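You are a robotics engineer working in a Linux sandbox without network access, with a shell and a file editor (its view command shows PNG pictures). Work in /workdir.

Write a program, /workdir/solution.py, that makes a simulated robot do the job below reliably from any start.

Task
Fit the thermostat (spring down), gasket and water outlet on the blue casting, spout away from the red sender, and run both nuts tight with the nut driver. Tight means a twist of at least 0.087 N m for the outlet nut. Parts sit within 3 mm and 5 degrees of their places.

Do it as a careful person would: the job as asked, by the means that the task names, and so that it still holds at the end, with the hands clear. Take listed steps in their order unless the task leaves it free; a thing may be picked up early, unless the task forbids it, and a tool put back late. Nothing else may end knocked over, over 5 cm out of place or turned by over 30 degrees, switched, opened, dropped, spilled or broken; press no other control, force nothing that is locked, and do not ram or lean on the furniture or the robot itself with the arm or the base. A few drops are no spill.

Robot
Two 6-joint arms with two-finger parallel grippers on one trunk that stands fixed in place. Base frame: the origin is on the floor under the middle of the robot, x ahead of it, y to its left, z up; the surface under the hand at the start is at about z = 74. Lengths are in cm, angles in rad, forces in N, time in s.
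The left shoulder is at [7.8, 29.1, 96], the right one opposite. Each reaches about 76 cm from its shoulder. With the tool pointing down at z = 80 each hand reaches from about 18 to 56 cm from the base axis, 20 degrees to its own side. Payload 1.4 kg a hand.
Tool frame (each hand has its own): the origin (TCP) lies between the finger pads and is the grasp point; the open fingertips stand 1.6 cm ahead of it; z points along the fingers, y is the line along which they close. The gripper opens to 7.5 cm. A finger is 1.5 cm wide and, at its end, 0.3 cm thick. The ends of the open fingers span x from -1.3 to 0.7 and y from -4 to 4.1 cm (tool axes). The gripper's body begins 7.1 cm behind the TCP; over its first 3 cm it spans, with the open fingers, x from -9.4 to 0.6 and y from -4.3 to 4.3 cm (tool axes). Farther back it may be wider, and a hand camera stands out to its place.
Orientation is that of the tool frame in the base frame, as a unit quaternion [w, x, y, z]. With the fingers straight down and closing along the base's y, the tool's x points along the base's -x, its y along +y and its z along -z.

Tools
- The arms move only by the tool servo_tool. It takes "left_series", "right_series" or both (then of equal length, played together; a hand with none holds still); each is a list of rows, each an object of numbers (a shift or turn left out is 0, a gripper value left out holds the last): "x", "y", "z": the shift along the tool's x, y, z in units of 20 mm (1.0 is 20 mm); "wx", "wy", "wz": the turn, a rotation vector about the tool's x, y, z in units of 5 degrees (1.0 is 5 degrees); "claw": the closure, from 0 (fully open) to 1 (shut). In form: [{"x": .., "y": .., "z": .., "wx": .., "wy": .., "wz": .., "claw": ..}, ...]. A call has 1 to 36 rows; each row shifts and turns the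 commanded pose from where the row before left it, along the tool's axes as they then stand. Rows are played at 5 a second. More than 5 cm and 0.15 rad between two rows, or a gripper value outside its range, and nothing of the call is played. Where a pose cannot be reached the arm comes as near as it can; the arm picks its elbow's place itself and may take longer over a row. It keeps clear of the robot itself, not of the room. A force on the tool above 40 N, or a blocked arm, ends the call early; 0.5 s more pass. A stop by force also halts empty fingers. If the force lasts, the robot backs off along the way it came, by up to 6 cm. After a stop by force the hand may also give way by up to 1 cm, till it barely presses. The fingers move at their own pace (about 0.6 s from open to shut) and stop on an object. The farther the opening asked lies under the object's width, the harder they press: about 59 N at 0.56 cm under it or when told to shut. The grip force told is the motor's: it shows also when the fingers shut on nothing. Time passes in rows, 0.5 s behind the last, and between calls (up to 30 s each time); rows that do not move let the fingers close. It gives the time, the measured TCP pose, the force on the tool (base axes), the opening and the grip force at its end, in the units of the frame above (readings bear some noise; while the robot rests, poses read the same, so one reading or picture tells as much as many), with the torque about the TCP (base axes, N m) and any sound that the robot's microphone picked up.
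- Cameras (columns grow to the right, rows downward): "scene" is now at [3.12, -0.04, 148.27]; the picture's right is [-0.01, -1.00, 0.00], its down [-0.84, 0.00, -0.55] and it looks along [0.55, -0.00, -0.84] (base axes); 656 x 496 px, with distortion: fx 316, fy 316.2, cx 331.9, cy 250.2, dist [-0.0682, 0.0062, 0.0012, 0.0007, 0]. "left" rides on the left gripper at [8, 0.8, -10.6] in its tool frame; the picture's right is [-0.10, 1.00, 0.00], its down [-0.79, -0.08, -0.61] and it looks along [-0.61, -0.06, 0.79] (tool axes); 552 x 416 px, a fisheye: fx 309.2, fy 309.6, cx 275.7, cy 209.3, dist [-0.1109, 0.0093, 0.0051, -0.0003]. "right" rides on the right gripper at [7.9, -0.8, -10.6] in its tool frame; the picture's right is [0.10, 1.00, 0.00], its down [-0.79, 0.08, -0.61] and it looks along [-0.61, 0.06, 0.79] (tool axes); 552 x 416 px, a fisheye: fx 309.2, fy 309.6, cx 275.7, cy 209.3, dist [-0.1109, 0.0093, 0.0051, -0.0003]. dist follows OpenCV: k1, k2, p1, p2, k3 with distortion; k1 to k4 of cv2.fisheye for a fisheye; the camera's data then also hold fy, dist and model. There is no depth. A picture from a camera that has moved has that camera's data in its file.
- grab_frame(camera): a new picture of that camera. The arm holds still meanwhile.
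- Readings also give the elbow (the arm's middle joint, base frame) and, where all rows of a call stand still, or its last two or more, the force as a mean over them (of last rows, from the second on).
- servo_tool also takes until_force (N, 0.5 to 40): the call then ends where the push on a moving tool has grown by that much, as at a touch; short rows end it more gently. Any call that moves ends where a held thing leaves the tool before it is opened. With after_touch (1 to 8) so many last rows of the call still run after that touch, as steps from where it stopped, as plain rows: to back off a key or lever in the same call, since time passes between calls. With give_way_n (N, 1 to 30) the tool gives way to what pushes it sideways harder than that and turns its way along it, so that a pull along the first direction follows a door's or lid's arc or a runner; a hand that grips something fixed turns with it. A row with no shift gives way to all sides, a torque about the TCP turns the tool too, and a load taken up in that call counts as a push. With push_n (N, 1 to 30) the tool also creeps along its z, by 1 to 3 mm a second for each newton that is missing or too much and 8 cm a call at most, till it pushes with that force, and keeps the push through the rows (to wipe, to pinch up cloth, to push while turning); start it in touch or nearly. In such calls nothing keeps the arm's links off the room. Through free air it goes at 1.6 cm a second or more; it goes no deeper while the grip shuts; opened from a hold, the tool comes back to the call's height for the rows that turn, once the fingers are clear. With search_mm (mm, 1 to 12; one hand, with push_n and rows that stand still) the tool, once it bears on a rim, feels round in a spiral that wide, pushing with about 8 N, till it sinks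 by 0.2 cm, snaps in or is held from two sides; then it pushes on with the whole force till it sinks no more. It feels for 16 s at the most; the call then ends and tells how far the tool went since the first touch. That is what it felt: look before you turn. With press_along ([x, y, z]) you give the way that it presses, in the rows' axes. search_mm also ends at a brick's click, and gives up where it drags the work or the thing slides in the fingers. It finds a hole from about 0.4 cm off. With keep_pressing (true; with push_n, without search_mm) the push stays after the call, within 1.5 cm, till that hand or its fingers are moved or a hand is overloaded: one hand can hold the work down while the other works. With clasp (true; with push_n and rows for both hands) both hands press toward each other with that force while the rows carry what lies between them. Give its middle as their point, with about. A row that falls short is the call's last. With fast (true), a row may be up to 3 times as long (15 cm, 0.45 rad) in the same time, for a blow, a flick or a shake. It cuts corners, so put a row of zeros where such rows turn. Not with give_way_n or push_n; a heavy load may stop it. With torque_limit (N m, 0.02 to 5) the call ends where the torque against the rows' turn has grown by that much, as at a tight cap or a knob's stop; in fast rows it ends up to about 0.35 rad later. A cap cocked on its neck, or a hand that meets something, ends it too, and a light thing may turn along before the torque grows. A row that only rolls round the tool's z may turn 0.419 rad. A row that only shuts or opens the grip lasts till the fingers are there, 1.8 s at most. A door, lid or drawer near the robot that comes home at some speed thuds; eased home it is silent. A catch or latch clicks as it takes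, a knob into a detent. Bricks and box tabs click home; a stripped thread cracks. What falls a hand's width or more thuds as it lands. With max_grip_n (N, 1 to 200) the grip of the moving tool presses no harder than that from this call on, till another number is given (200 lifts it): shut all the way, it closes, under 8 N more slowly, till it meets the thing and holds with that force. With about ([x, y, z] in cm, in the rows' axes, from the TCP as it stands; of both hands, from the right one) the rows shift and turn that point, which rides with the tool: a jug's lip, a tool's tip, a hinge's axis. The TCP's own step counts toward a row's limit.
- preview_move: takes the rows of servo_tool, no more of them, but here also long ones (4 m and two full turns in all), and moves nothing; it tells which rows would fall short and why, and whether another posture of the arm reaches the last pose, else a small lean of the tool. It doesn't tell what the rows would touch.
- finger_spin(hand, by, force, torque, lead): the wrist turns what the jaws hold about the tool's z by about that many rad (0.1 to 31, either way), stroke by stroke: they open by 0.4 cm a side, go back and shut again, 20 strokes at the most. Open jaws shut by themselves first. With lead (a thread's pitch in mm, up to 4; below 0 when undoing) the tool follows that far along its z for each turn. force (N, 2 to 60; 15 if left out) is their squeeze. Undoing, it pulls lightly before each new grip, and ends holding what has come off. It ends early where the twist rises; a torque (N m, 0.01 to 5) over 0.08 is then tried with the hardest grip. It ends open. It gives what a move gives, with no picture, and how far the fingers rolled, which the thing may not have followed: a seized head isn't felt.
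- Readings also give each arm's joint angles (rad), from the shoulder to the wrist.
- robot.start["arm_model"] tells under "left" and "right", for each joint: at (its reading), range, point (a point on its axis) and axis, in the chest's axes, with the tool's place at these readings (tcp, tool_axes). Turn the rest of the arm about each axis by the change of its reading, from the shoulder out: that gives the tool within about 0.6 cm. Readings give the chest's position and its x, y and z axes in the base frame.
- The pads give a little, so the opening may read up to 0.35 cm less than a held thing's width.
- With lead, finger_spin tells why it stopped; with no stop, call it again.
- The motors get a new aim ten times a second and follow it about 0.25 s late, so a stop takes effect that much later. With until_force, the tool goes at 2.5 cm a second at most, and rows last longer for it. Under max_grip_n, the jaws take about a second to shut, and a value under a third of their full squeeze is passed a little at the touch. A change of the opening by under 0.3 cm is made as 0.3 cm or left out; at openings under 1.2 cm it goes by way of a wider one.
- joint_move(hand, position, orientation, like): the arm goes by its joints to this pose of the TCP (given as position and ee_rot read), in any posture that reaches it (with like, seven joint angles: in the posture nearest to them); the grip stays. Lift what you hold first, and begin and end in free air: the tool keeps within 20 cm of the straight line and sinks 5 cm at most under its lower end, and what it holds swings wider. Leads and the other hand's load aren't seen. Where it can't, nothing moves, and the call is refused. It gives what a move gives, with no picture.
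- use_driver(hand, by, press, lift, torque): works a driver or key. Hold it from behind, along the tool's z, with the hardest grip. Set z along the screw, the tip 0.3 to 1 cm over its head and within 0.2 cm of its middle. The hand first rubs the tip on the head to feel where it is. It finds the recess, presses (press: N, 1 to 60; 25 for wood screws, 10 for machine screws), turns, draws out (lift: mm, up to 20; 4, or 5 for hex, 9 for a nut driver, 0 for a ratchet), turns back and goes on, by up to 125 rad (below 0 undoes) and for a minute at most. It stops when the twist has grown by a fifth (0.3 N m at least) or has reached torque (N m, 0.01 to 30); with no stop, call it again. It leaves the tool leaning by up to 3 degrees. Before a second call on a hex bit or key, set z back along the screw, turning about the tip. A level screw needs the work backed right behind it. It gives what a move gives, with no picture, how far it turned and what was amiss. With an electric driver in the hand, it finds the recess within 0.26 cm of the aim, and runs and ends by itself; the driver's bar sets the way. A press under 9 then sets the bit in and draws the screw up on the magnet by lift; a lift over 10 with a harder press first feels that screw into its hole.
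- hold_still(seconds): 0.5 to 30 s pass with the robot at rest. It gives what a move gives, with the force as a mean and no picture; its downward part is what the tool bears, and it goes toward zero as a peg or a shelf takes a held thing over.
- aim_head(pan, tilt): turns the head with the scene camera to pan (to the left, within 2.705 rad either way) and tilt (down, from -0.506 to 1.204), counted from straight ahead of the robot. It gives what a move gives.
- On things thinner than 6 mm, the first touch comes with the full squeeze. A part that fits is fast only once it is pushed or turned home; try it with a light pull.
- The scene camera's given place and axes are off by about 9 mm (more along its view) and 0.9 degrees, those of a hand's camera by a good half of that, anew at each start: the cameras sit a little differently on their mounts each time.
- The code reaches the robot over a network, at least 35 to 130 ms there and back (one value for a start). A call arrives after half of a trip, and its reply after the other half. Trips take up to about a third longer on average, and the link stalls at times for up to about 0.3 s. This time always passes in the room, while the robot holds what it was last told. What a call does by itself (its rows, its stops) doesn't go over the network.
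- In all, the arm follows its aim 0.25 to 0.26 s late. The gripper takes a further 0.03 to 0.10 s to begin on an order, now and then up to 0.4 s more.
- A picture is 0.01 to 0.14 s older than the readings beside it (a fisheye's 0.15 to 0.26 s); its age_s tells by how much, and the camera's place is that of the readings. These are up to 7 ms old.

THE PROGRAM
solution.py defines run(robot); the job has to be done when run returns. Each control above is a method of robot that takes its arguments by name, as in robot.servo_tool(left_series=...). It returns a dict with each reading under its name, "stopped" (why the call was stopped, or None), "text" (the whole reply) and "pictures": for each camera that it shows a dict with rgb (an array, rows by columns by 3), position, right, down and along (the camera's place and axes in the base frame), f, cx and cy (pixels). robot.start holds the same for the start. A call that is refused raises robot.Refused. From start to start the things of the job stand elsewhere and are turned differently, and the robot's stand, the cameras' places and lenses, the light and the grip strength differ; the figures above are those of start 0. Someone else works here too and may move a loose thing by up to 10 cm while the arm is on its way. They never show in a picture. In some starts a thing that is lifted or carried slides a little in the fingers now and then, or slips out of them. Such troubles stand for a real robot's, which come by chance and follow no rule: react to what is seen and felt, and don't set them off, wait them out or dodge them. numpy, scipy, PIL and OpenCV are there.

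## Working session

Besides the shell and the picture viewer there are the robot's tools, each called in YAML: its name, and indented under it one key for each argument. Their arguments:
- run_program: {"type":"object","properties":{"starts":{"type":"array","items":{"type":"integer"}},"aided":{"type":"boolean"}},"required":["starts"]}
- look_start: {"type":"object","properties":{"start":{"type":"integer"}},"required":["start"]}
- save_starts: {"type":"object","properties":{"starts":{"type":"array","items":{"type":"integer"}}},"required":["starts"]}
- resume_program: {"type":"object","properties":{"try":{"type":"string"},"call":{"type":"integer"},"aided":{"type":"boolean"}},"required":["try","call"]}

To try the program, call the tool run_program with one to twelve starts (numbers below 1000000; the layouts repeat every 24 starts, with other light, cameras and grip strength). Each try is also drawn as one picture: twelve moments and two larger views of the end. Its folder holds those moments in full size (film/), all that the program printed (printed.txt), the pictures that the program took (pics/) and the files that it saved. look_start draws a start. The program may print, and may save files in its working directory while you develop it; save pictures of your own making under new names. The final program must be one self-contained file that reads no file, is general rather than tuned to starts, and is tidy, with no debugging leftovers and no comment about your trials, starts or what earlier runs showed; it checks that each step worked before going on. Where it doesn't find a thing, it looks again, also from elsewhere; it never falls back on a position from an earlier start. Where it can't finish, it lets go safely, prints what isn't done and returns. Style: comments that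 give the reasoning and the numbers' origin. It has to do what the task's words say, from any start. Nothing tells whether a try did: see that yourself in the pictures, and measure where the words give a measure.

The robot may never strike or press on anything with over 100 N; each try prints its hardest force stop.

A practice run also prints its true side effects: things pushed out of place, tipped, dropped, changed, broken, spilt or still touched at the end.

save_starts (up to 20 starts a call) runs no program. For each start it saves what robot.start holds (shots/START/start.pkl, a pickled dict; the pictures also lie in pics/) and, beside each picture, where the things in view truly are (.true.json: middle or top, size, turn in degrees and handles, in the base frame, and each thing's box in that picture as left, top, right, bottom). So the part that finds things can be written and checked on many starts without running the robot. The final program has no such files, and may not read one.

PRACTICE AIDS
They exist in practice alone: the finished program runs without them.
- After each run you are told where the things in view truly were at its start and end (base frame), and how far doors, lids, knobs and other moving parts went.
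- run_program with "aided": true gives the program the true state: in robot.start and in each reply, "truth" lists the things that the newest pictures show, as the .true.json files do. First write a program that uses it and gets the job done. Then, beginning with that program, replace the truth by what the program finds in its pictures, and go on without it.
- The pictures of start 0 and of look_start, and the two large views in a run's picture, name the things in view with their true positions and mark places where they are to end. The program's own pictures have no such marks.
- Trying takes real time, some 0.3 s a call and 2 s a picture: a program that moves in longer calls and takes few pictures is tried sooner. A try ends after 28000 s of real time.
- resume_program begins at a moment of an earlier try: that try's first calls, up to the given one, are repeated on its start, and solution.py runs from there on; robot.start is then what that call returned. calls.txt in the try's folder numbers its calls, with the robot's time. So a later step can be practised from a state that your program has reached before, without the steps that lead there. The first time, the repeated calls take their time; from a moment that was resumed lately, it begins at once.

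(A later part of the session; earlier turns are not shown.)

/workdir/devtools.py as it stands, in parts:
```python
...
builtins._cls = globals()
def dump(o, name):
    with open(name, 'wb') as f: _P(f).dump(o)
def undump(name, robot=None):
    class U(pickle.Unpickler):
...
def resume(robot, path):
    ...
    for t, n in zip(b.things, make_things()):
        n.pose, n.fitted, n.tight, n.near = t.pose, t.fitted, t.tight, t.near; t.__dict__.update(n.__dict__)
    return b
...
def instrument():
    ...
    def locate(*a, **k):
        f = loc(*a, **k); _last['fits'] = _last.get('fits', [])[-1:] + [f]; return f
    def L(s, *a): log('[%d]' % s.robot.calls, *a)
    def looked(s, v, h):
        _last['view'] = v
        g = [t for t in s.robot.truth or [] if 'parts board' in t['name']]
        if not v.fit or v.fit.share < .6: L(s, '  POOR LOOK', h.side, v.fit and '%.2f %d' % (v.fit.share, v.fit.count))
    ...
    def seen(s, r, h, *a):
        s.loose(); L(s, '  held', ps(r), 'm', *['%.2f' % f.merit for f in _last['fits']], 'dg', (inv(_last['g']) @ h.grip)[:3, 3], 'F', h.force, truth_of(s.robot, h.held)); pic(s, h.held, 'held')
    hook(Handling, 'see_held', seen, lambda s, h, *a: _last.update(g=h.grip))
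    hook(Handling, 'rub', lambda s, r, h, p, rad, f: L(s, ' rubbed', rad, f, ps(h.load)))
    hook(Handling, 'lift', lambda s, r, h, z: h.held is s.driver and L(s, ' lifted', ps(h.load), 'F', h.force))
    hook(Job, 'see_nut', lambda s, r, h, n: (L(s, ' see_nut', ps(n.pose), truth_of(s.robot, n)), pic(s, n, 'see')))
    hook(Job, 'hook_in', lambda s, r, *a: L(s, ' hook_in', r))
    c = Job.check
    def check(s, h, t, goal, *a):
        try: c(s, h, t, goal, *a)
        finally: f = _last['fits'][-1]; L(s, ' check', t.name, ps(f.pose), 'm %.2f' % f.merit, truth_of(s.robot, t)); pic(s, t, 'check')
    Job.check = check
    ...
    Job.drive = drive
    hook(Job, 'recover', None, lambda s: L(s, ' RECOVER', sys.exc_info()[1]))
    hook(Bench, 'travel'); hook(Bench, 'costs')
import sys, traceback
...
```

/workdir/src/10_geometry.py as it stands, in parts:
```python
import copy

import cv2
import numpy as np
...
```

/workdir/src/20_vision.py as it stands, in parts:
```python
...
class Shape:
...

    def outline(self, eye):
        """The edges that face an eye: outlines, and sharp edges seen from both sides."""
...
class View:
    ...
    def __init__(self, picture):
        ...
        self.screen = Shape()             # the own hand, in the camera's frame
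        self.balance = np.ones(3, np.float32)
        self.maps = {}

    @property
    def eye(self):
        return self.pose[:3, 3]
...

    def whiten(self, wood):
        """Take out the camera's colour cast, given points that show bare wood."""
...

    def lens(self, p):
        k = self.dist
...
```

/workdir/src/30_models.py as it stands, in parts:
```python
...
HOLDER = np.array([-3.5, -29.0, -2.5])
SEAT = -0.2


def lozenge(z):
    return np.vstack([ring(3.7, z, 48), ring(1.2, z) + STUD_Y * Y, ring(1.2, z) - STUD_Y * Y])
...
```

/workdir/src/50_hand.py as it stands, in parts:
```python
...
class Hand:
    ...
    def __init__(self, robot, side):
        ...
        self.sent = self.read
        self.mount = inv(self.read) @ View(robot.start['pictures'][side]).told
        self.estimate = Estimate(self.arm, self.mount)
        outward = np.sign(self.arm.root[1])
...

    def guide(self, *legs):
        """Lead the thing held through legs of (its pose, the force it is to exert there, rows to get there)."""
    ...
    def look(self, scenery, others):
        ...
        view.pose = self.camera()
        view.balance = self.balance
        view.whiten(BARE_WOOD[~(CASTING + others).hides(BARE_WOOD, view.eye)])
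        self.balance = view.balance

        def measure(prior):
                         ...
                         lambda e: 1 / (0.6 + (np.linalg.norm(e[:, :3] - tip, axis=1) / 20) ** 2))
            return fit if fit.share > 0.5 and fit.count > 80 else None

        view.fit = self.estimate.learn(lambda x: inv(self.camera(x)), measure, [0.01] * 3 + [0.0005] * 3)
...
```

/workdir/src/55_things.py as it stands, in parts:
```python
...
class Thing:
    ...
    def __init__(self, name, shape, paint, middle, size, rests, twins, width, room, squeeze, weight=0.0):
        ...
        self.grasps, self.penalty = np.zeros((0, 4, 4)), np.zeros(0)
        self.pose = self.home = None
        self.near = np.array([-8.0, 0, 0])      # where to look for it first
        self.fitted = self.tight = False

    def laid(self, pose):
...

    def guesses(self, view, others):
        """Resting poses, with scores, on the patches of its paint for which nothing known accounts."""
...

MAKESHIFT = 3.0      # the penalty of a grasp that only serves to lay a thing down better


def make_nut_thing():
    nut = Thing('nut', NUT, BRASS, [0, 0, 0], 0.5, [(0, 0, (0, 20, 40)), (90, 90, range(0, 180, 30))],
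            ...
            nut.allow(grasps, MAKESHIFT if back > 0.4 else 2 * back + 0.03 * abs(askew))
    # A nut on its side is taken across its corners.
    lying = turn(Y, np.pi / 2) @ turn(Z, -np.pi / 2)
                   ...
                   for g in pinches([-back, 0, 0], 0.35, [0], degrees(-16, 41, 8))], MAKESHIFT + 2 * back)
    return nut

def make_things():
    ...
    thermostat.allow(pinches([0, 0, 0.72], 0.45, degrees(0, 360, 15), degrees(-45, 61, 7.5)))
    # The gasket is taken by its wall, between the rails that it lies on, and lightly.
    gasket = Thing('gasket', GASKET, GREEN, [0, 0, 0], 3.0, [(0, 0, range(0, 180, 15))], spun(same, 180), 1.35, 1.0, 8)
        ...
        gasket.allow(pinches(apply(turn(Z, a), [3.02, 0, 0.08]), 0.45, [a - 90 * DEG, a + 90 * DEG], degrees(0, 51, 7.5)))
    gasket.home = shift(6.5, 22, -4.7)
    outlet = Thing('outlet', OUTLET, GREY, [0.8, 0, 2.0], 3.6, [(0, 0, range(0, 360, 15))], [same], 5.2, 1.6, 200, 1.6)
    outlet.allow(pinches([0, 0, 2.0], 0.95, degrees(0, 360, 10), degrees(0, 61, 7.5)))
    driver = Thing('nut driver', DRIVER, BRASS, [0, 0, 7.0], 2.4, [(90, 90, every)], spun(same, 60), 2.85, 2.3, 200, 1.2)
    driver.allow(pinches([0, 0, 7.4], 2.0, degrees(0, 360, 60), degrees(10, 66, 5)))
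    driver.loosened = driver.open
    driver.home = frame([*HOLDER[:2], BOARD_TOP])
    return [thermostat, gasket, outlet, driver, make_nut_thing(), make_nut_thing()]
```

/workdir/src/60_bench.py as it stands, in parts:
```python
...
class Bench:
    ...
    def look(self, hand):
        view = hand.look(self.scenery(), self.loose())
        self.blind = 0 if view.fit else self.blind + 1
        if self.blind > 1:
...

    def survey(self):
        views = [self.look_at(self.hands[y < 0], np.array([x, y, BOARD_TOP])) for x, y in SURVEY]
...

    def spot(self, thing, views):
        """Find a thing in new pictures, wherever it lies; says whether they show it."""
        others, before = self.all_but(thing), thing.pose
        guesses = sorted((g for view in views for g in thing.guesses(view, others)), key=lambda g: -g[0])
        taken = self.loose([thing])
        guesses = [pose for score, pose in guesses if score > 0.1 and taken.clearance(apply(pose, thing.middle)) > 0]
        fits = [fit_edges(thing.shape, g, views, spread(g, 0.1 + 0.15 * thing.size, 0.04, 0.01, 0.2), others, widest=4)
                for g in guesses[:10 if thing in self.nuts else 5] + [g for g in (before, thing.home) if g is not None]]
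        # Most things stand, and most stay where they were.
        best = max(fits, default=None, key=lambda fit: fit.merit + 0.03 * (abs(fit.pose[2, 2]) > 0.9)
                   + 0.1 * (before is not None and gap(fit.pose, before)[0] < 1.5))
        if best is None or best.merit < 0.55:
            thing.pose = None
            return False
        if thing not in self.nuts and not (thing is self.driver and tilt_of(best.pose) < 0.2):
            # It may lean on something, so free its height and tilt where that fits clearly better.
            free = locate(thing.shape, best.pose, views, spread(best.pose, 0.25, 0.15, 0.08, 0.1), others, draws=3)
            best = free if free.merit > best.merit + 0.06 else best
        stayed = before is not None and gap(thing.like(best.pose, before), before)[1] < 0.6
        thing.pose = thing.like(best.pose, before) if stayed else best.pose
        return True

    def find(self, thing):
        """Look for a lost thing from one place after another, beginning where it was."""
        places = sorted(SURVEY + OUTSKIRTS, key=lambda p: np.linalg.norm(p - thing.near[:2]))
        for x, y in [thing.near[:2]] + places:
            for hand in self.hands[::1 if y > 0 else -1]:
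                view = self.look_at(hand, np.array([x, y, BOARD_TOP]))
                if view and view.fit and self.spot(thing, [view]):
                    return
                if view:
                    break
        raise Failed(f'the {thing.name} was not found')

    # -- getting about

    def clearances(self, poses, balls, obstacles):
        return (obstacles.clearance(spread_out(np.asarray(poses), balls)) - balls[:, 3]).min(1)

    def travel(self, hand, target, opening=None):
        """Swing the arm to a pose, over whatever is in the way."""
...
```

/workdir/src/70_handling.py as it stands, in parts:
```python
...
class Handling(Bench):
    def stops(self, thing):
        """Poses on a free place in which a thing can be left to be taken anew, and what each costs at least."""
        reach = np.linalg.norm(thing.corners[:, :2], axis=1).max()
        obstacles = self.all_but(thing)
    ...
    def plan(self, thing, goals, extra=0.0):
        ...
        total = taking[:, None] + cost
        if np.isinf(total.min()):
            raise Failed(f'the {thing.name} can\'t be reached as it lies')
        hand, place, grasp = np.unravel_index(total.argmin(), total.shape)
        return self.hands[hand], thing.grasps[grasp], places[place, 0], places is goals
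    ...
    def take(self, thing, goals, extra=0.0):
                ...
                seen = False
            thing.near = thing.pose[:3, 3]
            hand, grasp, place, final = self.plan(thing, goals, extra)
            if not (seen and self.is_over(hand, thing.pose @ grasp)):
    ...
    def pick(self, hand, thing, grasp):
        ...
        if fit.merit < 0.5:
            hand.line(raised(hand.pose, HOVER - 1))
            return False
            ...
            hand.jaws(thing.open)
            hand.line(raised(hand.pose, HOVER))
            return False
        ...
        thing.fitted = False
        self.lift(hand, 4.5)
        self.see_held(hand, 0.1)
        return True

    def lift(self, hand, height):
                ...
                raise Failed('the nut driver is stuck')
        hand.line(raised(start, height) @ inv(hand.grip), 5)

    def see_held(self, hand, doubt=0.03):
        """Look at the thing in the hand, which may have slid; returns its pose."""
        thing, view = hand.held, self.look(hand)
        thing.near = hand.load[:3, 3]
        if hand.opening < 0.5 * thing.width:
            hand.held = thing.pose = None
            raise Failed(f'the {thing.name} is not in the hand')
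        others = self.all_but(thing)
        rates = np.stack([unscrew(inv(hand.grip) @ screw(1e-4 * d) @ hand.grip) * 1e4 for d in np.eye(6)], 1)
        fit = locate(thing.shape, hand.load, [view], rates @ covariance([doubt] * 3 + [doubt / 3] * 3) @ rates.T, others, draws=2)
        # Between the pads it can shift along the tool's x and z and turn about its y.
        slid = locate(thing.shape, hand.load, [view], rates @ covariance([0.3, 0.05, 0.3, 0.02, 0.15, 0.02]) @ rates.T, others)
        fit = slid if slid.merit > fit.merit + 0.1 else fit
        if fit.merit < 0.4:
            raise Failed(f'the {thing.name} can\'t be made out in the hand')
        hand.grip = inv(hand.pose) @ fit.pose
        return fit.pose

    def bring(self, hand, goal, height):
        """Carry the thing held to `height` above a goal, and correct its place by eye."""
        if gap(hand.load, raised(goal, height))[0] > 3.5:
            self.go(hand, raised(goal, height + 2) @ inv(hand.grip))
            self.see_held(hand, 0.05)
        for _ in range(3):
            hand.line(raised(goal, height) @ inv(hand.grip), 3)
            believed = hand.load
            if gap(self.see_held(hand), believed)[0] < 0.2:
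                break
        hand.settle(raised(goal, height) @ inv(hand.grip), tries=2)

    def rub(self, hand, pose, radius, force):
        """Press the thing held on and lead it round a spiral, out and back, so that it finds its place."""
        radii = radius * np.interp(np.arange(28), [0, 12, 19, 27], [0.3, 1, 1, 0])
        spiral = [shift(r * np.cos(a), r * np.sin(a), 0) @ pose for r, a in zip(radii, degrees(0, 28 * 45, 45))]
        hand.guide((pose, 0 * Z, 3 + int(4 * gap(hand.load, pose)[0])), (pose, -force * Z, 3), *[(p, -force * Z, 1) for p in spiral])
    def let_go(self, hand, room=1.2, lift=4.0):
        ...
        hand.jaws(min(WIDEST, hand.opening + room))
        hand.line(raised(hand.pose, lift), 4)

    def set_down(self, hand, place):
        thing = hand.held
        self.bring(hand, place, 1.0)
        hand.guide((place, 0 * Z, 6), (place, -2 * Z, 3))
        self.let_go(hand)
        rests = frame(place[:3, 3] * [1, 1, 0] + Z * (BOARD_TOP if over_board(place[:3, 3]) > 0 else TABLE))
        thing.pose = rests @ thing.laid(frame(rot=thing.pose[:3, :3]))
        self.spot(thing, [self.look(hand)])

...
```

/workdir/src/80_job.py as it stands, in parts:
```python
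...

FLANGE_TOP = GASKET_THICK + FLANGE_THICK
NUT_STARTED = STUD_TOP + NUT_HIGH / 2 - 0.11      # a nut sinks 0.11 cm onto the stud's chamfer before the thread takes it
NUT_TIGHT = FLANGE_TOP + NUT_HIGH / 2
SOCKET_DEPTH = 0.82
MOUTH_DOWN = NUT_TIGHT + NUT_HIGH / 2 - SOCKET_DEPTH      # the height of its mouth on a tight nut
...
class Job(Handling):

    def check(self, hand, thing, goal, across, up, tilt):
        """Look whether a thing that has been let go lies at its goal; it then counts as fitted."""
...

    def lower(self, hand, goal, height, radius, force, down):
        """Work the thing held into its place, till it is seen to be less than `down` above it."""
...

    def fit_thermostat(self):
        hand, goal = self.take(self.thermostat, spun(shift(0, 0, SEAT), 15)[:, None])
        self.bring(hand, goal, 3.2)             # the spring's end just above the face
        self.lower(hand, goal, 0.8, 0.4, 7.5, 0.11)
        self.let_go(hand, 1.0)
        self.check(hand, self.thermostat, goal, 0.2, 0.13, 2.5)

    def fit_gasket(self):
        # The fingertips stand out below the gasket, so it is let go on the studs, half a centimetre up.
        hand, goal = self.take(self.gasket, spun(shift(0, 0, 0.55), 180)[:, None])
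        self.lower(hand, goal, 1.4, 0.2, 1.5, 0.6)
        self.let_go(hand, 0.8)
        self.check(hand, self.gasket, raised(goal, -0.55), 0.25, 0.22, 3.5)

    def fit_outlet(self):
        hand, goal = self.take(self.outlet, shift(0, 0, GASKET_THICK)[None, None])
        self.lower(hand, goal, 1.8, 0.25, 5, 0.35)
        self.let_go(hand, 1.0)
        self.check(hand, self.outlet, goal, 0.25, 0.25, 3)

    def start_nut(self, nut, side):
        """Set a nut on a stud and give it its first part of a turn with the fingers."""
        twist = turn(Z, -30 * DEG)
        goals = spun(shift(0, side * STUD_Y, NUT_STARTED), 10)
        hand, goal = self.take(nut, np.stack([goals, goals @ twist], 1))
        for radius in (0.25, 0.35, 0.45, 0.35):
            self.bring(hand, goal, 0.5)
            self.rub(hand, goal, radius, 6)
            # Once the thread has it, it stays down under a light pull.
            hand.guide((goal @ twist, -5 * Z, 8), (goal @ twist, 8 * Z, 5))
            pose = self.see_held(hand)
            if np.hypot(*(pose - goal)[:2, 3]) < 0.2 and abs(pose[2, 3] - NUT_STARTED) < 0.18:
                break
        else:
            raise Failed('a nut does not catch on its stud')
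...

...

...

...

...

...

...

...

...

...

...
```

View /workdir/v/m.png

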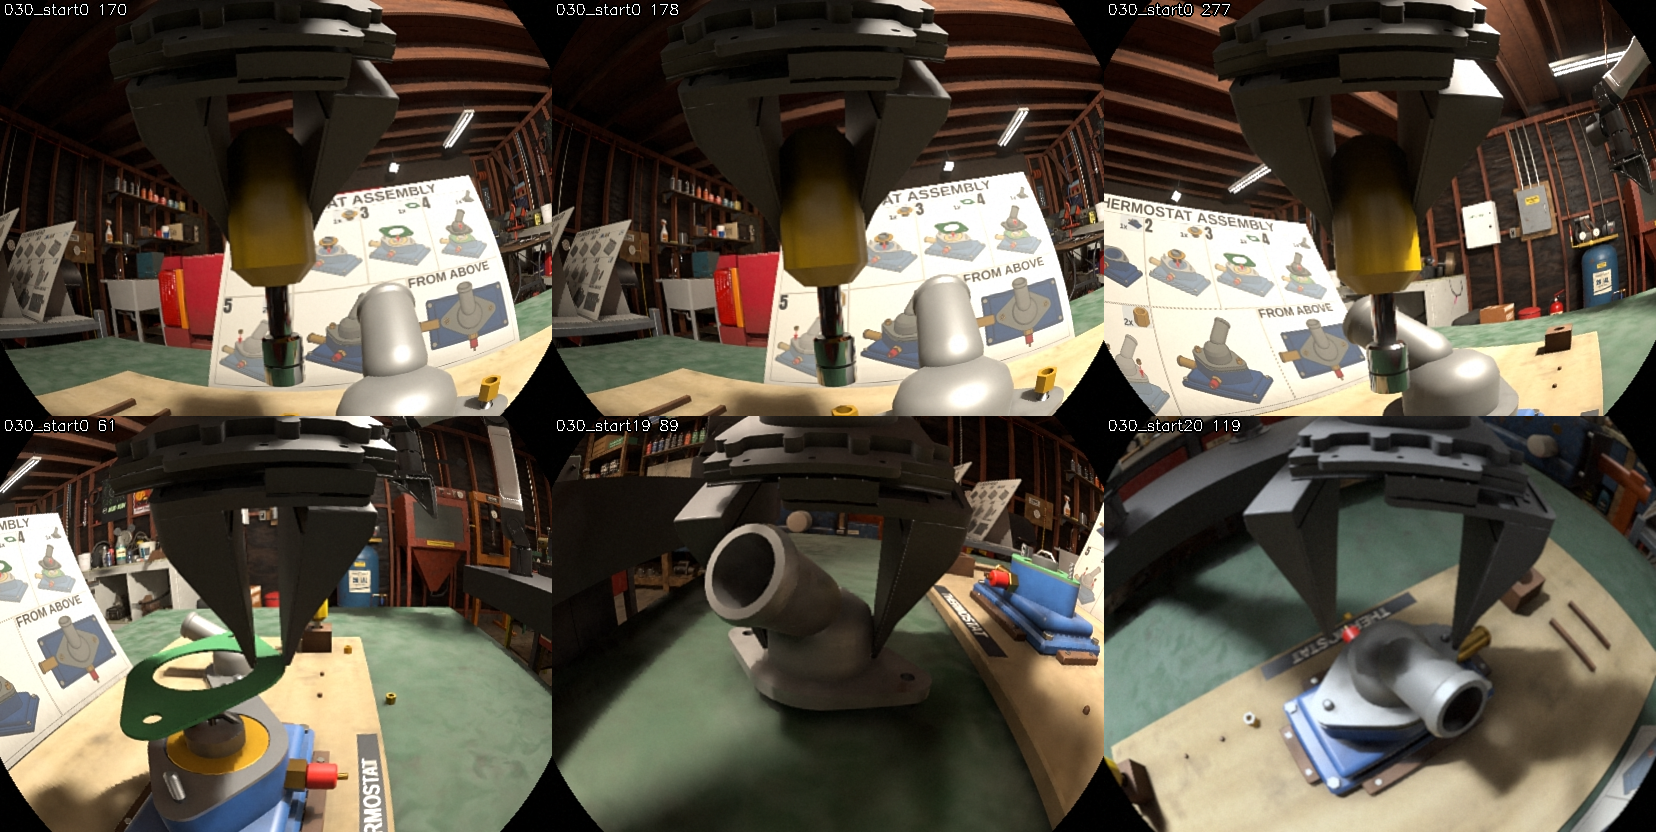

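```bash
cd /workdir; cat ed.py; cat > t28.py <<'E'
from dev import *
for s in (9,21,4,20):
    job,_,o=undump(f'runs/030_start{s}/ck_0.pkl')
    for n in job.nuts: print(s,ps(n.pose),'axis',n.pose[:3,2])
for s in (0,19,3):
    print(s, [h.balance for i in range(5) if os.path.exists(f'runs/030_start{s}/ck_{i}.pkl') for h in undump(f'runs/030_start{s}/ck_{i}.pkl')[0].hands[:1]])
    print(s, [h.balance for i in range(5) if os.path.exists(f'runs/030_start{s}/ck_{i}.pkl') for h in undump(f'runs/030_start{s}/ck_{i}.pkl')[0].hands[1:]])
E
python t28.py | sed 's/array//g; s/, dtype=float32//g'; grep -h "hook_in\|^== [567]" runs/030_start{0,5,17,18,23}/log.txt | awk '/==/{printf "\n%s: ", $2} /hook/{printf "%s ", $3}'; grep -B5 "RECOVER the board" runs/030_start3/log.txt | cut -c1-150
```

```text
def sub(f,a,b,n=1):
    s=open(f).read(); assert s.count(a)>=1,(f,a); open(f,'w').write(s.replace(a,b) if n==0 else s.replace(a,b,n))
def cut(f,a,b,new):
    s=open(f).read(); i=s.index(a); j=len(s) if b is None else s.index(b,i); open(f,'w').write(s[:i]+new+s[j:])
GE,V,M,E,H,T,B,G,J=['/workdir/src/'+n+'.py' for n in '10_geometry 20_vision 30_models 40_estimate 50_hand 55_things 60_bench 70_handling 80_job'.split()]
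D='/workdir/devtools.py'
9 [-13.92 -13.11  -6.53] y10 t0.1 axis [-0.  0.  1.]
9 [-10.55 -18.46  -6.49] y-86 t90.0 axis [1.   0.07 0.  ]
21 [-13.54   8.15  -6.54] y42 t0.1 axis [-0.  0.  1.]
21 [-10.51  10.78  -6.48] y81 t90.0 axis [-0.99  0.16  0.  ]
4 [-11.01  13.57  -6.49] y-92 t90.0 axis [ 1.   -0.04 -0.  ]
4 [-8.95  4.8  -5.03] y17 t0.1 axis [ 0. -0.  1.]
20 [-10.49   1.78  -6.47] y-89 t90.0 axis [ 1.    0.02 -0.  ]
20 [ -4.85 -11.33  -5.07] y37 t0.0 axis [-0.  0.  1.]
0 [([0.98, 1.03, 0.99]), ([0.97, 1.03, 1.01]), ([0.97, 1.04, 1.01]), ([0.97, 1.04, 1.01]), ([0.97, 1.04, 1.  ])]
0 [([1.05, 0.99, 0.92]), ([1.05, 0.99, 0.92]), ([1.05, 0.99, 0.92]), ([1.04, 0.99, 0.93]), ([1.04, 0.99, 0.93])]
19 [([0.91, 1.08, 1.09]), ([0.91, 1.07, 1.09]), ([0.92, 1.08, 1.07]), ([0.91, 1.08, 1.08])]
19 [([0.92, 1.06, 1.08]), ([0.92, 1.06, 1.08]), ([0.92, 1.06, 1.08]), ([0.9 , 1.13, 1.08])]
3 [([1.02, 1.04, 0.92]), ([1.  , 1.05, 0.93]), ([1.01, 1.04, 0.92]), ([1.  , 1.05, 0.93]), ([1.  , 1.05, 0.93])]
3 [([0.99, 1.05, 0.95]), ([0.99, 1.05, 0.95]), ([0.99, 1.05, 0.95]), ([0.98, 1.06, 0.96]), ([0.98, 1.06, 0.96])]

5: True cpu 
5: False True 
6: False True 
7: False True cpu 
5: True 
6: True 
7: False False False False False False False False False False False False False False False False cpu 
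5: True 
6: True 
7: False False False False False False False False False False False False False False False False cpu 
5: False False True 
6: False False False True 
7: False True cpu == 2 the outlet call 72 t=140 real 233
[72]  plan outlet right pen 0.0 lean 30 q [ 15.  52. -13. -62. -23. -41.] -> [ 39.  18.  51. -95.  15.  31.] STOP [-20.   -10.    -6.95] y-94 t0.5
[75]  spot outlet [  8.4  -23.07  -5.45] y161 t0.5  true [  7.1 -22.7  -1.8] y161 t0
[75]  plan outlet right pen 0.0 lean 23 q [ 12.  55. -21. -55. -14. -32.] -> [ 41.  21.  43. -81.  14.  41.] STOP [-20.   -10.    -6.97] y-94 t0.5
[77]   POOR LOOK right None
[85]  RECOVER the board is not where it was
```

```bash
cd /workdir; cat > e5.py <<'E'
from ed import *
# colour balance: the median over all of a camera's pictures
cut(V,'    def whiten(self, wood):','    def lens(','''    def cast(self, wood):
        """The gains that take out the camera's colour cast, given points that show bare wood; None if too few do."""
        colours = sample(self.rgb, self.pixels(wood[self.shows(wood)]))
        # Near white the colours are clipped and tell nothing.
        colours = unbleached(colours[(colours[:, 0] > 1.12 * colours[:, 2]) & (colours[:, 0] < 210)]) + 1
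        if len(colours) > 40:
            return [0.44, 0.35, 0.21] / np.median(colours / colours.sum(1, keepdims=True), axis=0)
        return None

''')
sub(H,'''        view.balance = self.balance
        view.whiten(BARE_WOOD[~(CASTING + others).hides(BARE_WOOD, view.eye)])
        self.balance = view.balance
''','''        cast = None if self.held else view.cast(BARE_WOOD[~(CASTING + others).hides(BARE_WOOD, view.eye)])
        self.casts += [] if cast is None else [cast]
        view.balance = np.median(self.casts or [np.ones(3)], axis=0).astype(np.float32)
''')
sub(H,"        self.balance = np.ones(3, np.float32)\n","        self.casts = []\n")
sub(H,"""        self.mount = inv(self.read) @ View(robot.start['pictures'][side]).told
""","""        self.lens = View(robot.start['pictures'][side])
        self.mount = inv(self.read) @ self.lens.told
""")
sub(H,'''            return fit if fit.share > 0.5 and fit.count > 80 else None
''','''            view.strange = fit.share < 0.5 and fit.count > 150
            return fit if fit.share > 0.5 and fit.count > 80 or fit.share > 0.7 and fit.count > 35 else None
''')
sub(V,"        self.maps = {}\n\n    @property","        self.maps = {}\n        self.fit, self.strange = None, False      # how the scenery fits, and whether it is plainly elsewhere\n\n    @property")
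sub(B,"self.blind = 0 if view.fit else self.blind + 1","self.blind = 0 if view.fit else self.blind + view.strange")
sub(GE,"import copy\n\n","")
# nut grasps
cut(T,"    # A nut on its side is taken","    return nut",'''    # A nut on its side is taken across its corners, if need be only by its nearer end.
    lying = turn(Y, np.pi / 2) @ turn(Z, -np.pi / 2)
    for back, steepest in ((0, 40), (0.3, 40), (0.55, 32), (0.7, 16), (0.85, 16)):
        nut.allow([twin @ inv(lying) @ g for twin in nut.twins
                   for g in pinches([-back, 0, 0], 0.4, [0], degrees(-16, steepest + 1, 8))], MAKESHIFT + 3 * back)
''')
E
python e5.py; cat > t28.py <<'E'
from dev import *
for s in (9,21,4,20):
    job=resume(Spy(type('R',(),dict(start={},Refused=None))()),f'runs/030_start{s}/ck_0.pkl')
    for n in job.nuts:
        if abs(n.pose[2,2])<.5:
            goals = spun(shift(0, STUD_Y, NUT_STARTED), 10); t0=time.time()
            try:
                h,g,p,fin=job.plan(n,np.stack([goals,goals@turn(Z,-.5)],1)); T=n.pose@g; i=abs(n.grasps-g).sum((1,2)).argmin()
                print(s,h.side,'pen',n.penalty[i],'lean',np.arccos(-T[2,2])/DEG,T[:3,2],(h.estimate.angles(T)/DEG).round(),ps(p),fin,time.time()-t0,len(n.grasps))
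            except Failed as e: print(s,e)
E
python t28.py
```

```text
9 right pen 5.1 lean 16.04982395056811 [ 0.28  0.02 -0.96] [ 23.  30.  32. -77.  -5. -18.] [-16.    -8.    -6.49] y4 t90.0 False 24.792654275894165 720
21 left pen 5.55 lean 15.99079310110521 [ 0.27 -0.05 -0.96] [-29.  30.  31. -79.   5.  23.] [-18.     4.    -6.37] y-15 t30.0 False 33.154393911361694 720
4 left pen 3.9 lean 15.993529213616947 [ 0.28 -0.01 -0.96] [ -6.  34.  25. -75.   0.   4.] [-16.     6.    -6.49] y-107 t90.0 False 17.80419397354126 720
20 left pen 5.1 lean 15.985355074057026 [ 0.28  0.   -0.96] [-44.  48.  -2. -57.   9.  42.] [-16.     0.    -6.49] y166 t90.0 False 32.68981599807739 720
```

```bash
cd /workdir; cat > e6.py <<'E'
from ed import *
# ---- things
sub(M,"SEAT = -0.2\n",'''SEAT = -0.2
NUT_STARTED = STUD_TOP + NUT_HIGH / 2 - 0.11      # a nut sinks 0.11 cm onto the stud's chamfer before the thread takes it
NUT_TIGHT = GASKET_THICK + FLANGE_THICK + NUT_HIGH / 2
''')
cut(J,"FLANGE_TOP = GASKET","SOCKET_DEPTH =","")
sub(T,'''        self.pose = self.home = None
        self.near = np.array([-8.0, 0, 0])      # where to look for it first
        self.fitted = self.tight = False
''','''        self.pose = self.goal = self.slack = self.home = None
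        self.last = shift(-8, 0, 0)             # where it was last known to be
        self.fitted = self.tight = False

    def belongs(self, goal, *slack):
        """Its place in the end, and how far from that it may seem to be: across, up, in tilt and in spin (degrees)."""
        self.goal, self.slack = goal, np.array(slack)
        return self

    def in_place(self):
        if self.pose is None:
            return False
        off = inv(self.goal) @ self.like(self.pose, self.goal)
        return ([np.hypot(*off[:2, 3]), off[2, 3], tilt_of(off) / DEG, abs(yaw_of(off)) / DEG] < self.slack).all()
''')
cut(T,"    def guesses(self","MAKESHIFT =",'''    def guesses(self, view, masked, scenery):
        """Resting poses, with scores, on the patches of its paint that are not masked."""
        found = []
        for uv in view.patches(self.paint, self.size, masked):
            for rest in self.rests:
                middle = apply(rest, self.middle)
                for level in LEVELS:
                    place = view.on_level(uv, level + middle[2])[0]
                    under = np.vstack([ring(0.5 * self.size, level - 0.1, 8), [0, 0, level + 0.3]]) + place * [1, 1, 0]
                    room = scenery.clearance(under)
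                    if (level == TABLE or room[:-1].min() < 0) and (room[-1] > 0 or over_board(place) < 0.5 * self.size):
                        found.append(sweep(self.shape, frame(place - middle) @ rest, view, self.paint, 0.7 * self.size))
        return found


# The heights of all that a thing can lie on: table, board, cleats, the casting's two ledges, blocks, face and flange.
LEVELS = (TABLE, BOARD_TOP, -4.9, -4.35, -3.0, -2.6, 0, GASKET_THICK + FLANGE_THICK)
''')
sub(T,"def make_nut_thing():","def make_nut_thing(side):")
sub(T,"    return nut\n","    return nut.belongs(shift(0, side * STUD_Y, NUT_STARTED), 0.2, 0.3, 12, 180)\n")
sub(T,"    # The gasket is taken by","    thermostat.belongs(shift(0, 0, SEAT), 0.2, 0.13, 2.5, 180)\n    # The gasket is taken by")
sub(T,"    gasket.home =","    gasket.belongs(same, 0.25, 0.22, 3.5, 4).home =")
sub(T,"    driver = Thing(","    outlet.belongs(shift(0, 0, GASKET_THICK), 0.25, 0.25, 3, 4)\n    driver = Thing(")
cut(T,"    driver.loosened","    return [",'''    # A fallen driver is taken across its handle. Only with the hand leaning well towards the socket can it be stood up.
    lying = turn(Y, np.pi / 2) @ turn(Z, -np.pi / 2)
    for headings, leans, penalty in (([0], degrees(-30, -19, 5), FALLEN), ([0, np.pi], degrees(0, 41, 10), MAKESHIFT)):
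        driver.allow([twin @ inv(lying) @ g for twin in driver.twins for g in pinches([7, 0, 0], 1.1, headings, leans)], penalty)
    driver.loosened = driver.open
    driver.home = driver.belongs(frame([*HOLDER[:2], BOARD_TOP]), 0.4, 0.6, 8, 180).goal
''')
sub(T,"make_nut_thing(), make_nut_thing()","make_nut_thing(1), make_nut_thing(-1)")
sub(T,"MAKESHIFT = 3.0      # the penalty of a grasp that only serves to lay a thing down better\n",
 "MAKESHIFT = 3.0      # the penalty of a grasp that only serves to lay a thing down better\nFALLEN = 2.0         # and of one that only serves to stand the driver in its holder\n")
# ---- vision: parts of one paint
sub(V,"    def outline(self, eye):",'''    def of_paint(self, paint):
        part = Shape()
        part.solids = [self.solids[int(i)] for i in np.unique(self.edges[self.edges[:, 16] == paint, 17])]
        return part

    def outline(self, eye):''')
# ---- bench
cut(B,"    def spot(self","    # -- getting about",'''    def spot(self, thing, views):
        """Find a thing in new pictures, wherever it lies; says whether they show it."""
        others, taken, before = self.all_but(thing), self.loose([thing]), thing.pose
        # The casting's face and bolts are as grey as the outlet; otherwise only things of the same paint mislead.
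        masked = others if thing.paint == GREY else taken + others.of_paint(thing.paint)
        guesses = sorted((g for view in views for g in thing.guesses(view, masked, others)), key=lambda g: -g[0])
        guesses = [pose for score, pose in guesses if score > 0.1 and taken.clearance(apply(pose, thing.middle)) > 0]
        known = [g for g in (before, thing.home) if g is not None]
        if before is None and gap(thing.last, thing.goal)[0] < 6:
            known.append(frame(thing.goal[:3, 3]) @ turn(Z, yaw_of(thing.last) * (thing.slack[3] > 90)))
        fits = [fit_edges(thing.shape, g, views, spread(g, 0.1 + 0.15 * thing.size, 0.04, 0.01, 0.2), others, widest=4)
                for g in guesses[:10 if thing in self.nuts else 5] + known]

        def worth(fit):
            # Most things stand, and most stay where they were.
            return fit.merit + 0.03 * (abs(fit.pose[2, 2]) > 0.9) + 0.1 * (before is not None and gap(fit.pose, before)[0] < 1.5)

        best = max(fits, default=None, key=worth)
        if best and not (thing is self.driver and tilt_of(best.pose) < 0.2) and (thing not in self.nuts or best.merit < 0.55):
            # It may lean on something, so free its height and tilt where that fits clearly better.
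            tries = [(best.pose, 1, 3)] + [(g, 2.5, 16) for g in [best.pose] + known if best.merit < 0.6]
            free = max((locate(thing.shape, g, views, spread(g, 0.1 * thing.size * k, 0.15 * k, 0.08 * k, 0.1 * k), others, draws=n)
                        for g, k, n in tries), key=worth)
            best = free if free.merit > max(best.merit + 0.06, 0.65) else best
        if best is None or best.merit < 0.55:
            thing.pose = None
            return False
        stayed = before is not None and gap(thing.like(best.pose, before), before)[1] < 0.6
        thing.pose = thing.last = thing.like(best.pose, before) if stayed else best.pose
        return True

    def find(self, thing):
        """Look for a lost thing from one place after another, beginning where it was."""
        near = thing.last[:3, 3]
        places = sorted(SURVEY + OUTSKIRTS, key=lambda p: np.linalg.norm(p - near[:2]))
        for point in [[*near[:2], min(near[2], 0)]] + [[*p, BOARD_TOP] for p in places]:
            view = self.look_from_afar(np.array(point))
            if view and view.fit and self.spot(thing, [view]):
                return
        raise Failed(f'the {thing.name} was not found')

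''')
sub(B,"    def survey(self):",'''    def look_from_afar(self, point):
        """The same, with the nearer hand that can."""
        hands = sorted(self.hands, key=lambda hand: np.linalg.norm(apply(hand.estimate.base(), hand.arm.root) - point))
        return self.look_at(hands[0], point) or self.look_at(hands[1], point)

    def survey(self):''')
# ---- hand
sub(H,"    def guide(self",'''    def rise(self, height):
        """Go straight up, as far as the arm reaches."""
        for pose in (raised(self.pose, h) for h in np.arange(height, 0, -0.5)):
            if self.arm.room(self.estimate.angles(pose)) > 0.02:
                return self.line(pose, 4)

    def guide(self''')
# ---- handling
sub(G,"            thing.near = thing.pose[:3, 3]\n","")
sub(G,"hand.line(raised(hand.pose, HOVER - 1))","hand.rise(HOVER - 1)")
sub(G,"hand.line(raised(hand.pose, HOVER))","hand.rise(HOVER)")
sub(G,"hand.line(raised(hand.pose, lift), 4)","hand.rise(lift)")
sub(G,'''        self.lift(hand, 4.5)
''','''        thing.last = hand.load
        # A nut that has dropped onto its stud may have caught there.
        self.lift(hand, 0.3 if thing in self.nuts and thing.in_place() else 4.5)
''')
sub(G,'''        hand.line(raised(start, height) @ inv(hand.grip), 5)
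''','''        hand.rise(height - (hand.load - start)[2, 3])
''')
cut(G,"    def see_held(self","    def bring(",'''    def see_held(self, hand, doubt=0.03):
        """Look at the thing in the hand, which may have slid; returns its pose."""
        thing, view = hand.held, self.look(hand)
        if self.lost(hand):
            raise Failed(f'the {thing.name} is not in the hand')
        others, believed = self.all_but(thing), hand.load

        def seek(spreads, pivot=0.0, draws=6):
            grip = turn(Y, pivot) @ hand.grip
            rates = np.stack([unscrew(inv(grip) @ screw(1e-4 * d) @ grip) * 1e4 for d in np.eye(6)], 1)
            return locate(thing.shape, hand.pose @ grip, [view], rates @ covariance(spreads) @ rates.T, others, draws=draws)

        fit = seek([doubt] * 3 + [doubt / 3] * 3, draws=2)
        # Between the pads it can shift along the tool's x and z and turn about its y, by up to 2 cm and 25 degrees.
        slid = [seek([0.3, 0.05, 0.3, 0.02, 0.15, 0.02])]
        if slid[0].merit < 0.7:
            far = min(1.2, 0.5 * thing.size)
            slid += [seek([far, 0.05, far, 0.02, 0.07, 0.02], pivot, 0) for pivot in degrees(-32, 33, 8)]
        fit = max([fit] + slid, key=lambda f: f.merit + 0.1 * (f is fit))
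        if fit.share < 0.4:
            raise Failed(f'the {thing.name} can\\'t be made out in the hand')
        hand.grip, thing.last = inv(hand.pose) @ fit.pose, fit.pose
        if (np.array(gap(believed, fit.pose)) > [0.8, 0.25]).any():
            raise Failed(f'the {thing.name} has slid in the fingers')
        return fit.pose

    def lost(self, hand):
        """Whether the jaws have shut on nothing; what they held is then to be looked for below them."""
        if hand.held and hand.opening < 0.5 * hand.held.width:
            hand.held.last, hand.held.pose, hand.held = hand.load, None, None
            return True
        return False

''')
sub(G,'''        reach = np.linalg.norm(thing.corners''','''        if thing is self.gasket:      # it can't be pinched off a bare top
            return spun(thing.home, 180)[:, None], np.full(2, np.inf)
        reach = np.linalg.norm(thing.corners''')
sub(G,'''        self.bring(hand, place, 1.0)
        hand.guide((place, 0 * Z, 6), (place, -2 * Z, 3))
        self.let_go(hand)
        rests = frame(place[:3, 3] * [1, 1, 0] + Z * (BOARD_TOP if over_board(place[:3, 3]) > 0 else TABLE))
        thing.pose = rests @ thing.laid(frame(rot=thing.pose[:3, :3]))
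''','''        self.bring(hand, place, 1.0)
        hand.guide((place, 0 * Z, 6), (place, -2 * Z, 3))
        self.let_go(hand)
        thing.pose = frame(place[:3, 3], thing.pose[:3, :3])
''')
# ---- job
cut(J,"    def check(self","    def lower(",'''    def check(self, hand, thing):
        """Look whether a thing that has been let go is in its place, if need be from elsewhere too."""
        goal = frame(thing.goal[:3, 3]) @ turn(Z, yaw_of(thing.pose))
        for look in (lambda: self.look(hand), lambda: self.look_from_afar(goal[:3, 3])):
            thing.pose = goal
            view = look()
            if view:
                fit = locate(thing.shape, goal, [view], spread(goal, 0.1, 0.15, 0.04, 0.04), self.all_but(thing))
                thing.pose = fit.pose if fit.merit > 0.5 else None
                if thing.in_place():
                    return self.settled(thing)
        thing.pose, thing.last = None, goal
        raise Failed(f'the {thing.name} is not in its place')

    def settled(self, thing):
        """Whether a thing is in its place, where it may also have fallen; it then counts as fitted."""
        if self.holder(thing):
            return False
        if thing.pose is None:
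            self.find(thing)
        if thing.in_place():
            thing.pose, thing.fitted = frame(thing.goal[:3, 3]) @ turn(Z, yaw_of(thing.pose) * (thing.slack[3] > 90)), True
        return thing.fitted

''')
cut(J,"    def fit_thermostat","    # -- the nut driver",'''    def fit_thermostat(self):
        if not self.settled(self.thermostat):
            hand, goal = self.take(self.thermostat, spun(self.thermostat.goal, 15)[:, None])
            self.bring(hand, goal, 3.2)             # the spring's end just above the face
            self.lower(hand, goal, 0.8, 0.4, 7.5, 0.11)
            self.let_go(hand, 1.0)
            self.check(hand, self.thermostat)

    def fit_gasket(self):
        if not self.settled(self.gasket):
            # The fingertips stand out below the gasket, so it is let go on the studs, half a centimetre up.
            hand, goal = self.take(self.gasket, spun(shift(0, 0, 0.55), 180)[:, None])
            self.lower(hand, goal, 1.4, 0.2, 1.5, 0.6)
            self.let_go(hand, 0.8)
            self.check(hand, self.gasket)

    def fit_outlet(self):
        if not self.settled(self.outlet):
            hand, goal = self.take(self.outlet, self.outlet.goal[None, None])
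            self.lower(hand, goal, 1.8, 0.25, 5, 0.45)
            self.let_go(hand, 1.0)
            self.check(hand, self.outlet)

    def start_nut(self, nut):
        """Set a nut on its stud and give it its first part of a turn with the fingers."""
        twist = turn(Z, -30 * DEG)
        goals = spun(nut.goal, 10)
        hand, goal = self.take(nut, np.stack([goals, goals @ twist], 1))
        for radius in (0.25, 0.35, 0.45, 0.35):
            self.bring(hand, goal, 0.5)
            self.rub(hand, goal, radius, 6)
            # Once the thread has it, it stays down under a light pull.
            hand.guide((goal @ twist, -5 * Z, 8), (goal @ twist, 8 * Z, 5))
            pose = self.see_held(hand)
            if np.hypot(*(pose - goal)[:2, 3]) < 0.2 and abs(pose[2, 3] - NUT_STARTED) < 0.18:
                break
        else:
            raise Failed('a nut does not catch on its stud')
        hand.guide((pose, 0 * Z, 3))
        self.let_go(hand, 0.9, 2.5)
        self.check(hand, nut)

''')
cut(J,"    def stud(self","    def arc(",'''    def take_driver(self, nut):
        """Have the driver in a hand, with a lean that will do for both nuts; returns the hand and where strokes begin."""
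        driver, arcs = self.driver, self.arcs(nut)
        hand = self.holder(driver)
        if not hand and driver.pose is None:
            self.find(driver)
        if self.best_place(hand, arcs) is None if hand else tilt_of(driver.pose) > 0.5:
            self.return_driver()
        obstacles, last = self.all_but(driver) + self.room, self.arcs(self.nuts[1])
        extra = [self.costs(hand, last[:, :, None] @ driver.grasps, driver.open, obstacles).max(1).min(0) for hand in self.hands]
        return self.take(driver, arcs, np.where(driver.penalty < FALLEN, extra, np.inf))

    def hook_in(self, hand, top, tilt, start, end):
        """Get the socket's mouth from the top of a nut or a hole down over or into it; says whether it went.

        The leaning driver (back if the tilt is positive) is set down `start` cm ahead of the middle and slid to `end`,
        so that its low rim drops over the edge even when some millimetres off. That rim then centres it."""
        ahead = unit((top @ inv(hand.grip))[:3, 2] * [1, 1, 0])

        def pose(along, up, tilt):
            return frame(along * ahead + up * Z) @ about(top[:3, 3], turn(np.cross(ahead, Z), tilt)) @ top

        self.bring(hand, pose(start, 0, tilt), 0.8)
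        hand.guide((pose(start, 0, tilt), 0 * Z, 5), (pose(start, 0, tilt), -2 * Z, 3), (pose(end, 0, tilt), -2 * Z, 8),
                   (pose(0, -0.4, 0.6 * tilt), -2 * Z, 8), (pose(0, -0.7, 0), -2 * Z, 8), (pose(0, -1.0, 0), -Z, 3))
        reached = self.see_held(hand, 0.05)
        if reached[2, 3] < top[2, 3] - 0.45 and np.hypot(*(reached - top)[:2, 3]) < 0.45:
            return True
        self.lift(hand, 2.5)
        return False

    def see_nut(self, hand, nut, start):
        """With the driver in the hand, see how far down its stud a nut is and how it is turned."""
        ahead = unit((start @ inv(hand.grip))[:3, 2] * [1, 1, 0])
        aside = np.cross(Z, ahead)
        # The farther the hand leans, the nearer the socket is to the picture's edge, and the nut is below the socket.
        changes = box((0, 2, 4), (0, -1.5, 1.5), degrees(0, 25, 12))
        loads = np.array([frame(2 * Z - back * ahead + side * aside) @ about(start[:3, 3], turn(aside, pitch)) @ start
                          for back, side, pitch in changes])
        others = self.all_but(nut, self.driver)
        cost = self.costs(hand, loads @ inv(hand.grip), hand.opening, others + self.room, 0) + abs(changes) @ [0.1, 0.1, 1]
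        cost[self.clearances(loads, self.driver.balls, others) < 0.7] = np.inf
        around = apply(nut.goal, np.vstack([ring(1.1, -1.4, 8), ring(0.6, 0.4, 8)]))
        for i, load in enumerate(loads):
            hand.lens.pose = load @ inv(hand.grip) @ hand.estimate.mount()
            cost[i] += 10 * (1 - hand.lens.shows(around, DRIVER.placed(load)).mean())
        self.go(hand, loads[cost.argmin()] @ inv(hand.grip))
        view, others = self.look(hand), self.all_but(nut)
        fits = [fit_edges(NUT, shift(*nut.goal[:2, 3], z) @ turn(Z, a), [view], [0.04, 0.04, 0.08, 0.005, 0.005, 0.15], others, widest=3)
                for a in degrees(0, 60, 15) for z in np.linspace(NUT_TIGHT, NUT_STARTED, 4)]
        best = max(fits, key=lambda fit: fit.merit)
        if best.merit < 0.5:
            raise Failed('a nut can\\'t be made out on its stud')
        nut.pose = shift(*nut.goal[:2, 3], best.pose[2, 3]) @ turn(Z, yaw_of(best.pose))

    def engage(self, hand, nut, start):
        """Set the socket on a nut; returns the driver's pose at the end of a stroke."""
        # The hand's camera is unsure of its distance from the mouth, so later tries aim farther and nearer.
        for aim in (0, -0.2, 0.2, 0):
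            self.see_nut(hand, nut, start)
            # The socket takes the nut when their flats are in line.
            behind = (yaw_of(start) - yaw_of(nut.pose)) % STROKE
            top = frame(nut.pose[:3, 3] + NUT_HIGH / 2 * Z) @ turn(Z, yaw_of(start) - behind)
            if self.hook_in(hand, top, 15 * DEG, aim - 0.4, aim + 0.4):
                return raised(top, -SOCKET_DEPTH) @ turn(Z, behind - max(behind + 15 * DEG, 70 * DEG))
        raise Failed('the socket does not go over the nut')

''')
cut(J,"    def arcs(self","    def take_driver",'''    def arcs(self, nut):
        """For each heading of the driver on a nut, the poses that it passes in turning in and in its strokes."""
        return np.array([[raised(start, z) @ turn(Z, a * DEG) for z, a in ((0, 0), (0, -40), (0, -80), (-1, 0), (-1, -80))]
                         for start in spun(raised(nut.goal, NUT_HIGH / 2), 10)])

''')
sub(J,"gap(g, inv(hand.grip))[1]))","np.dot(gap(g, inv(hand.grip)), [0.02, 1])))")
sub(J,"min(driver.grasps, key","min(driver.grasps[driver.penalty < FALLEN], key")
cut(J,"        else:\n            self.go(hand, raised(start, 2.0)","        if nut.pose[2, 3] > NUT_TIGHT",'''            self.see_held(hand, 0.1)
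        self.see_nut(hand, nut, start)
''')
cut(J,"    def return_driver","    # -- all of it",'''    def return_driver(self):
        if self.settled(self.driver):
            return
        tops = spun(frame(HOLDER), 10)
        hand, top = self.take(self.driver, np.stack([tops, raised(tops, -3)], 1))
        if not any(self.hook_in(hand, top, 15 * DEG, aim + 0.3, aim) for aim in (0, -0.25, 0.25, 0)):
            raise Failed('the nut driver does not go into its holder')
        hand.guide((raised(top, -3), -2 * Z, 10))
        self.see_held(hand, 0.05)
        self.let_go(hand, 2.0, 5.0)
        self.check(hand, self.driver)

''')
cut(J,"            if hand.held and hand.opening < 0.5","        if self.blind:",'''            self.lost(hand)
            if hand.held and hand.load[2, 3] < 3:
                try:
                    self.lift(hand, 3)
                except Failed:
                    if not self.lost(hand):
                        self.let_go(hand, 2.0, 5.0)
            if not hand.held and hand.pose[2, 3] < 10:
                if hand.opening < 4:
                    hand.jaws(hand.opening + 1.5)
                hand.rise(4)
''')
cut(J,"        for tries_left in","    def steps",'''        for tries_left in range(6, -1, -1):
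            try:
                if tries_left < 6:
                    self.recover()
                return step(*args)
            except Failed as trouble:
                if not tries_left:
                    raise
                print(f'Trying again, since {trouble}.')

''')
sub(J,"self.start_nut(self.nuts[0], 1)","self.start_nut(self.nuts[0])"); sub(J,"self.start_nut(self.nuts[1], -1)","self.start_nut(self.nuts[1])")
# ---- devtools
sub(D,"n.pose, n.fitted, n.tight, n.near = t.pose, t.fitted, t.tight, t.near;","n.pose, n.fitted, n.tight = t.pose, t.fitted, t.tight; n.last = getattr(t, 'last', n.last);")
sub(D,"lambda s, r, h, n: (L(s, ' see_nut'","lambda s, r, h, n, st: (L(s, ' see_nut'")
sub(D,'''    def check(s, h, t, goal, *a):
        try: c(s, h, t, goal, *a)''','''    def check(s, h, t):
        try: c(s, h, t)''')
sub(D,"    hook(Job, 'recover', None, lambda s: L(s, ' RECOVER', sys.exc_info()[1]))\n",'''    def failed(s, *a): Exception.__init__(s, *a); log('  FAIL', *a)
    Failed.__init__ = failed
''')
sub(D,'''    hook(Handling, 'see_held', seen, lambda s, h, *a: _last.update(g=h.grip))
''','''    sh = Handling.see_held
    def see_held(s, h, *a):
        _last.update(g=h.grip)
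        try: return sh(s, h, *a)
        finally:
            if h.held: seen(s, h.load, h)
    Handling.see_held = see_held
''')
sub(D,"_last['fits'] = _last.get('fits', [])[-1:] + [f]","_last['fits'] = _last.get('fits', []) + [f]")
sub(D,"        _last['view'] = v\n","        _last['view'] = v; _last['fits'] = []\n")
sub(D,"*['%.2f' % f.merit for f in _last['fits']], 'dg'","*['%.2f' % m for m in [f.merit for f in _last['fits'][:2]] + sorted(f.merit for f in _last['fits'][2:])[-1:]], 'dg'")
sub(D,"finally: f = _last['fits'][-1];","finally: f = (_last['fits'] or [Fit(np.eye(4), 0, 0, 0, 0, 0)])[-1];")
sub(D,"def dump(o, name):\n","def dump(o, name):\n    for h in getattr(o[0], 'hands', []): h.lens.rgb = np.broadcast_to(np.uint8(0), h.lens.rgb.shape)\n")
E
python e6.py; cat b.sh; grep -n "\.near\b" src/*.py
```

```text
#!/bin/sh
cd /workdir; cat src/[0-8]*.py devtools.py "$@" > solution.py; python -c "import ast;ast.parse(open('/workdir/solution.py').read())"
```

```bash
cd /workdir; cat > e7.py <<'E'
from ed import *
cut(T,"        found = []\n        for uv in view.patches","# The heights of all",'''        found = []
        middles = np.array([apply(rest, self.middle) for rest in self.rests])
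        for uv in view.patches(self.paint, self.size, masked):
            for level, height in ((a, b) for a in LEVELS for b in set(middles[:, 2].round(2))):
                place = view.on_level(uv, level + height)[0]
                room = scenery.clearance(np.vstack([ring(0.5 * self.size, level - 0.1, 8), (level + 0.3) * Z]) + place * [1, 1, 0])
                borne, free = level == TABLE or room[:-1].min() < 0, room[-1] > 0 or over_board(place) < 0.5 * self.size
                if borne and free:
                    found += [sweep(self.shape, frame(place - middle) @ rest, view, self.paint, 0.7 * self.size)
                              for rest, middle in zip(self.rests, middles) if middle[2].round(2) == height]
        return found


''')
sub(B,'''            # Most things stand, and most stay where they were.
            return fit.merit + 0.03 * (abs(fit.pose[2, 2]) > 0.9) + 0.1 * (before is not None and gap(fit.pose, before)[0] < 1.5)
''','''            # Most things stand on the board or table, and most stay where they were.
            low = apply(fit.pose, thing.corners)[:, 2].min() < BOARD_TOP + 0.2
            stayed = before is not None and gap(fit.pose, before)[0] < 1.5
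            return fit.merit + 0.03 * (abs(fit.pose[2, 2]) > 0.9) + 0.03 * low + 0.1 * stayed
''')
sub(G,'''        if np.isinf(total.min()):
            raise''','''        if np.isinf(total.min()):
            thing.pose = None      # it may have been seen wrongly
            raise''')
E
python e7.py; cat > t28.py <<'E'
from dev import *
for s,b,vs,tp in surveys():
    t0=time.time(); b.things=make_things(); b.thermostat,b.gasket,b.outlet,b.driver,*b.nuts=b.things
    vs=[v for v in vs if v.fit]
    for t in (b.driver,b.gasket,b.thermostat,b.outlet,*b.nuts): b.spot(t,vs)
    out=[]
    for t in b.things:
        c=[(np.linalg.norm(p[:3,3]-t.pose[:3,3]),tl) for n,p,tl in tp if n==t.name] if t.pose is not None else [(9,0)]
        out.append('%.2f%s'%(min(c)[0],'t' if min(c)[1]>20 else ''))
    print(s,out,'%.0f s'%(time.time()-t0))
E
python t28.py
```

```text
Traceback (most recent call last):
  File "/workdir/t28.py", line 4, in <module>
    vs=[v for v in vs if v.fit]
                         ^^^^^
AttributeError: 'View' object has no attribute 'fit'
```

```bash
cd /workdir; sed -i 's/    vs=\[v for v in vs if v.fit\]/    /' t28.py; python t28.py
```

```text
1 ['0.64t', '0.03', '0.19', '0.05', '0.07', '0.05'] 14 s
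2 ['0.16', '0.04', '0.18', '0.05', '0.11', '0.04'] 15 s
3 ['0.11', '0.09', '0.20', '0.09', '0.09', '0.09'] 17 s
5 ['0.12', '0.05', '0.25', '0.06', '0.06', '0.19'] 16 s
6 ['0.05', '0.07', '0.26', '0.08', '0.14', '0.09'] 18 s
7 ['0.07', '0.04', '0.20', '0.08', '0.12', '0.06'] 15 s
8 ['0.12', '0.05', '0.27', '0.07', '0.09', '0.17'] 14 s
9 ['0.11', '0.08', '0.23', '0.10', '0.07', '0.04t'] 14 s
10 ['0.05', '0.06', '0.20', '0.06', '0.07', '0.05'] 14 s
11 ['0.09', '0.07', '0.16', '0.06', '0.05', '0.07'] 13 s
```

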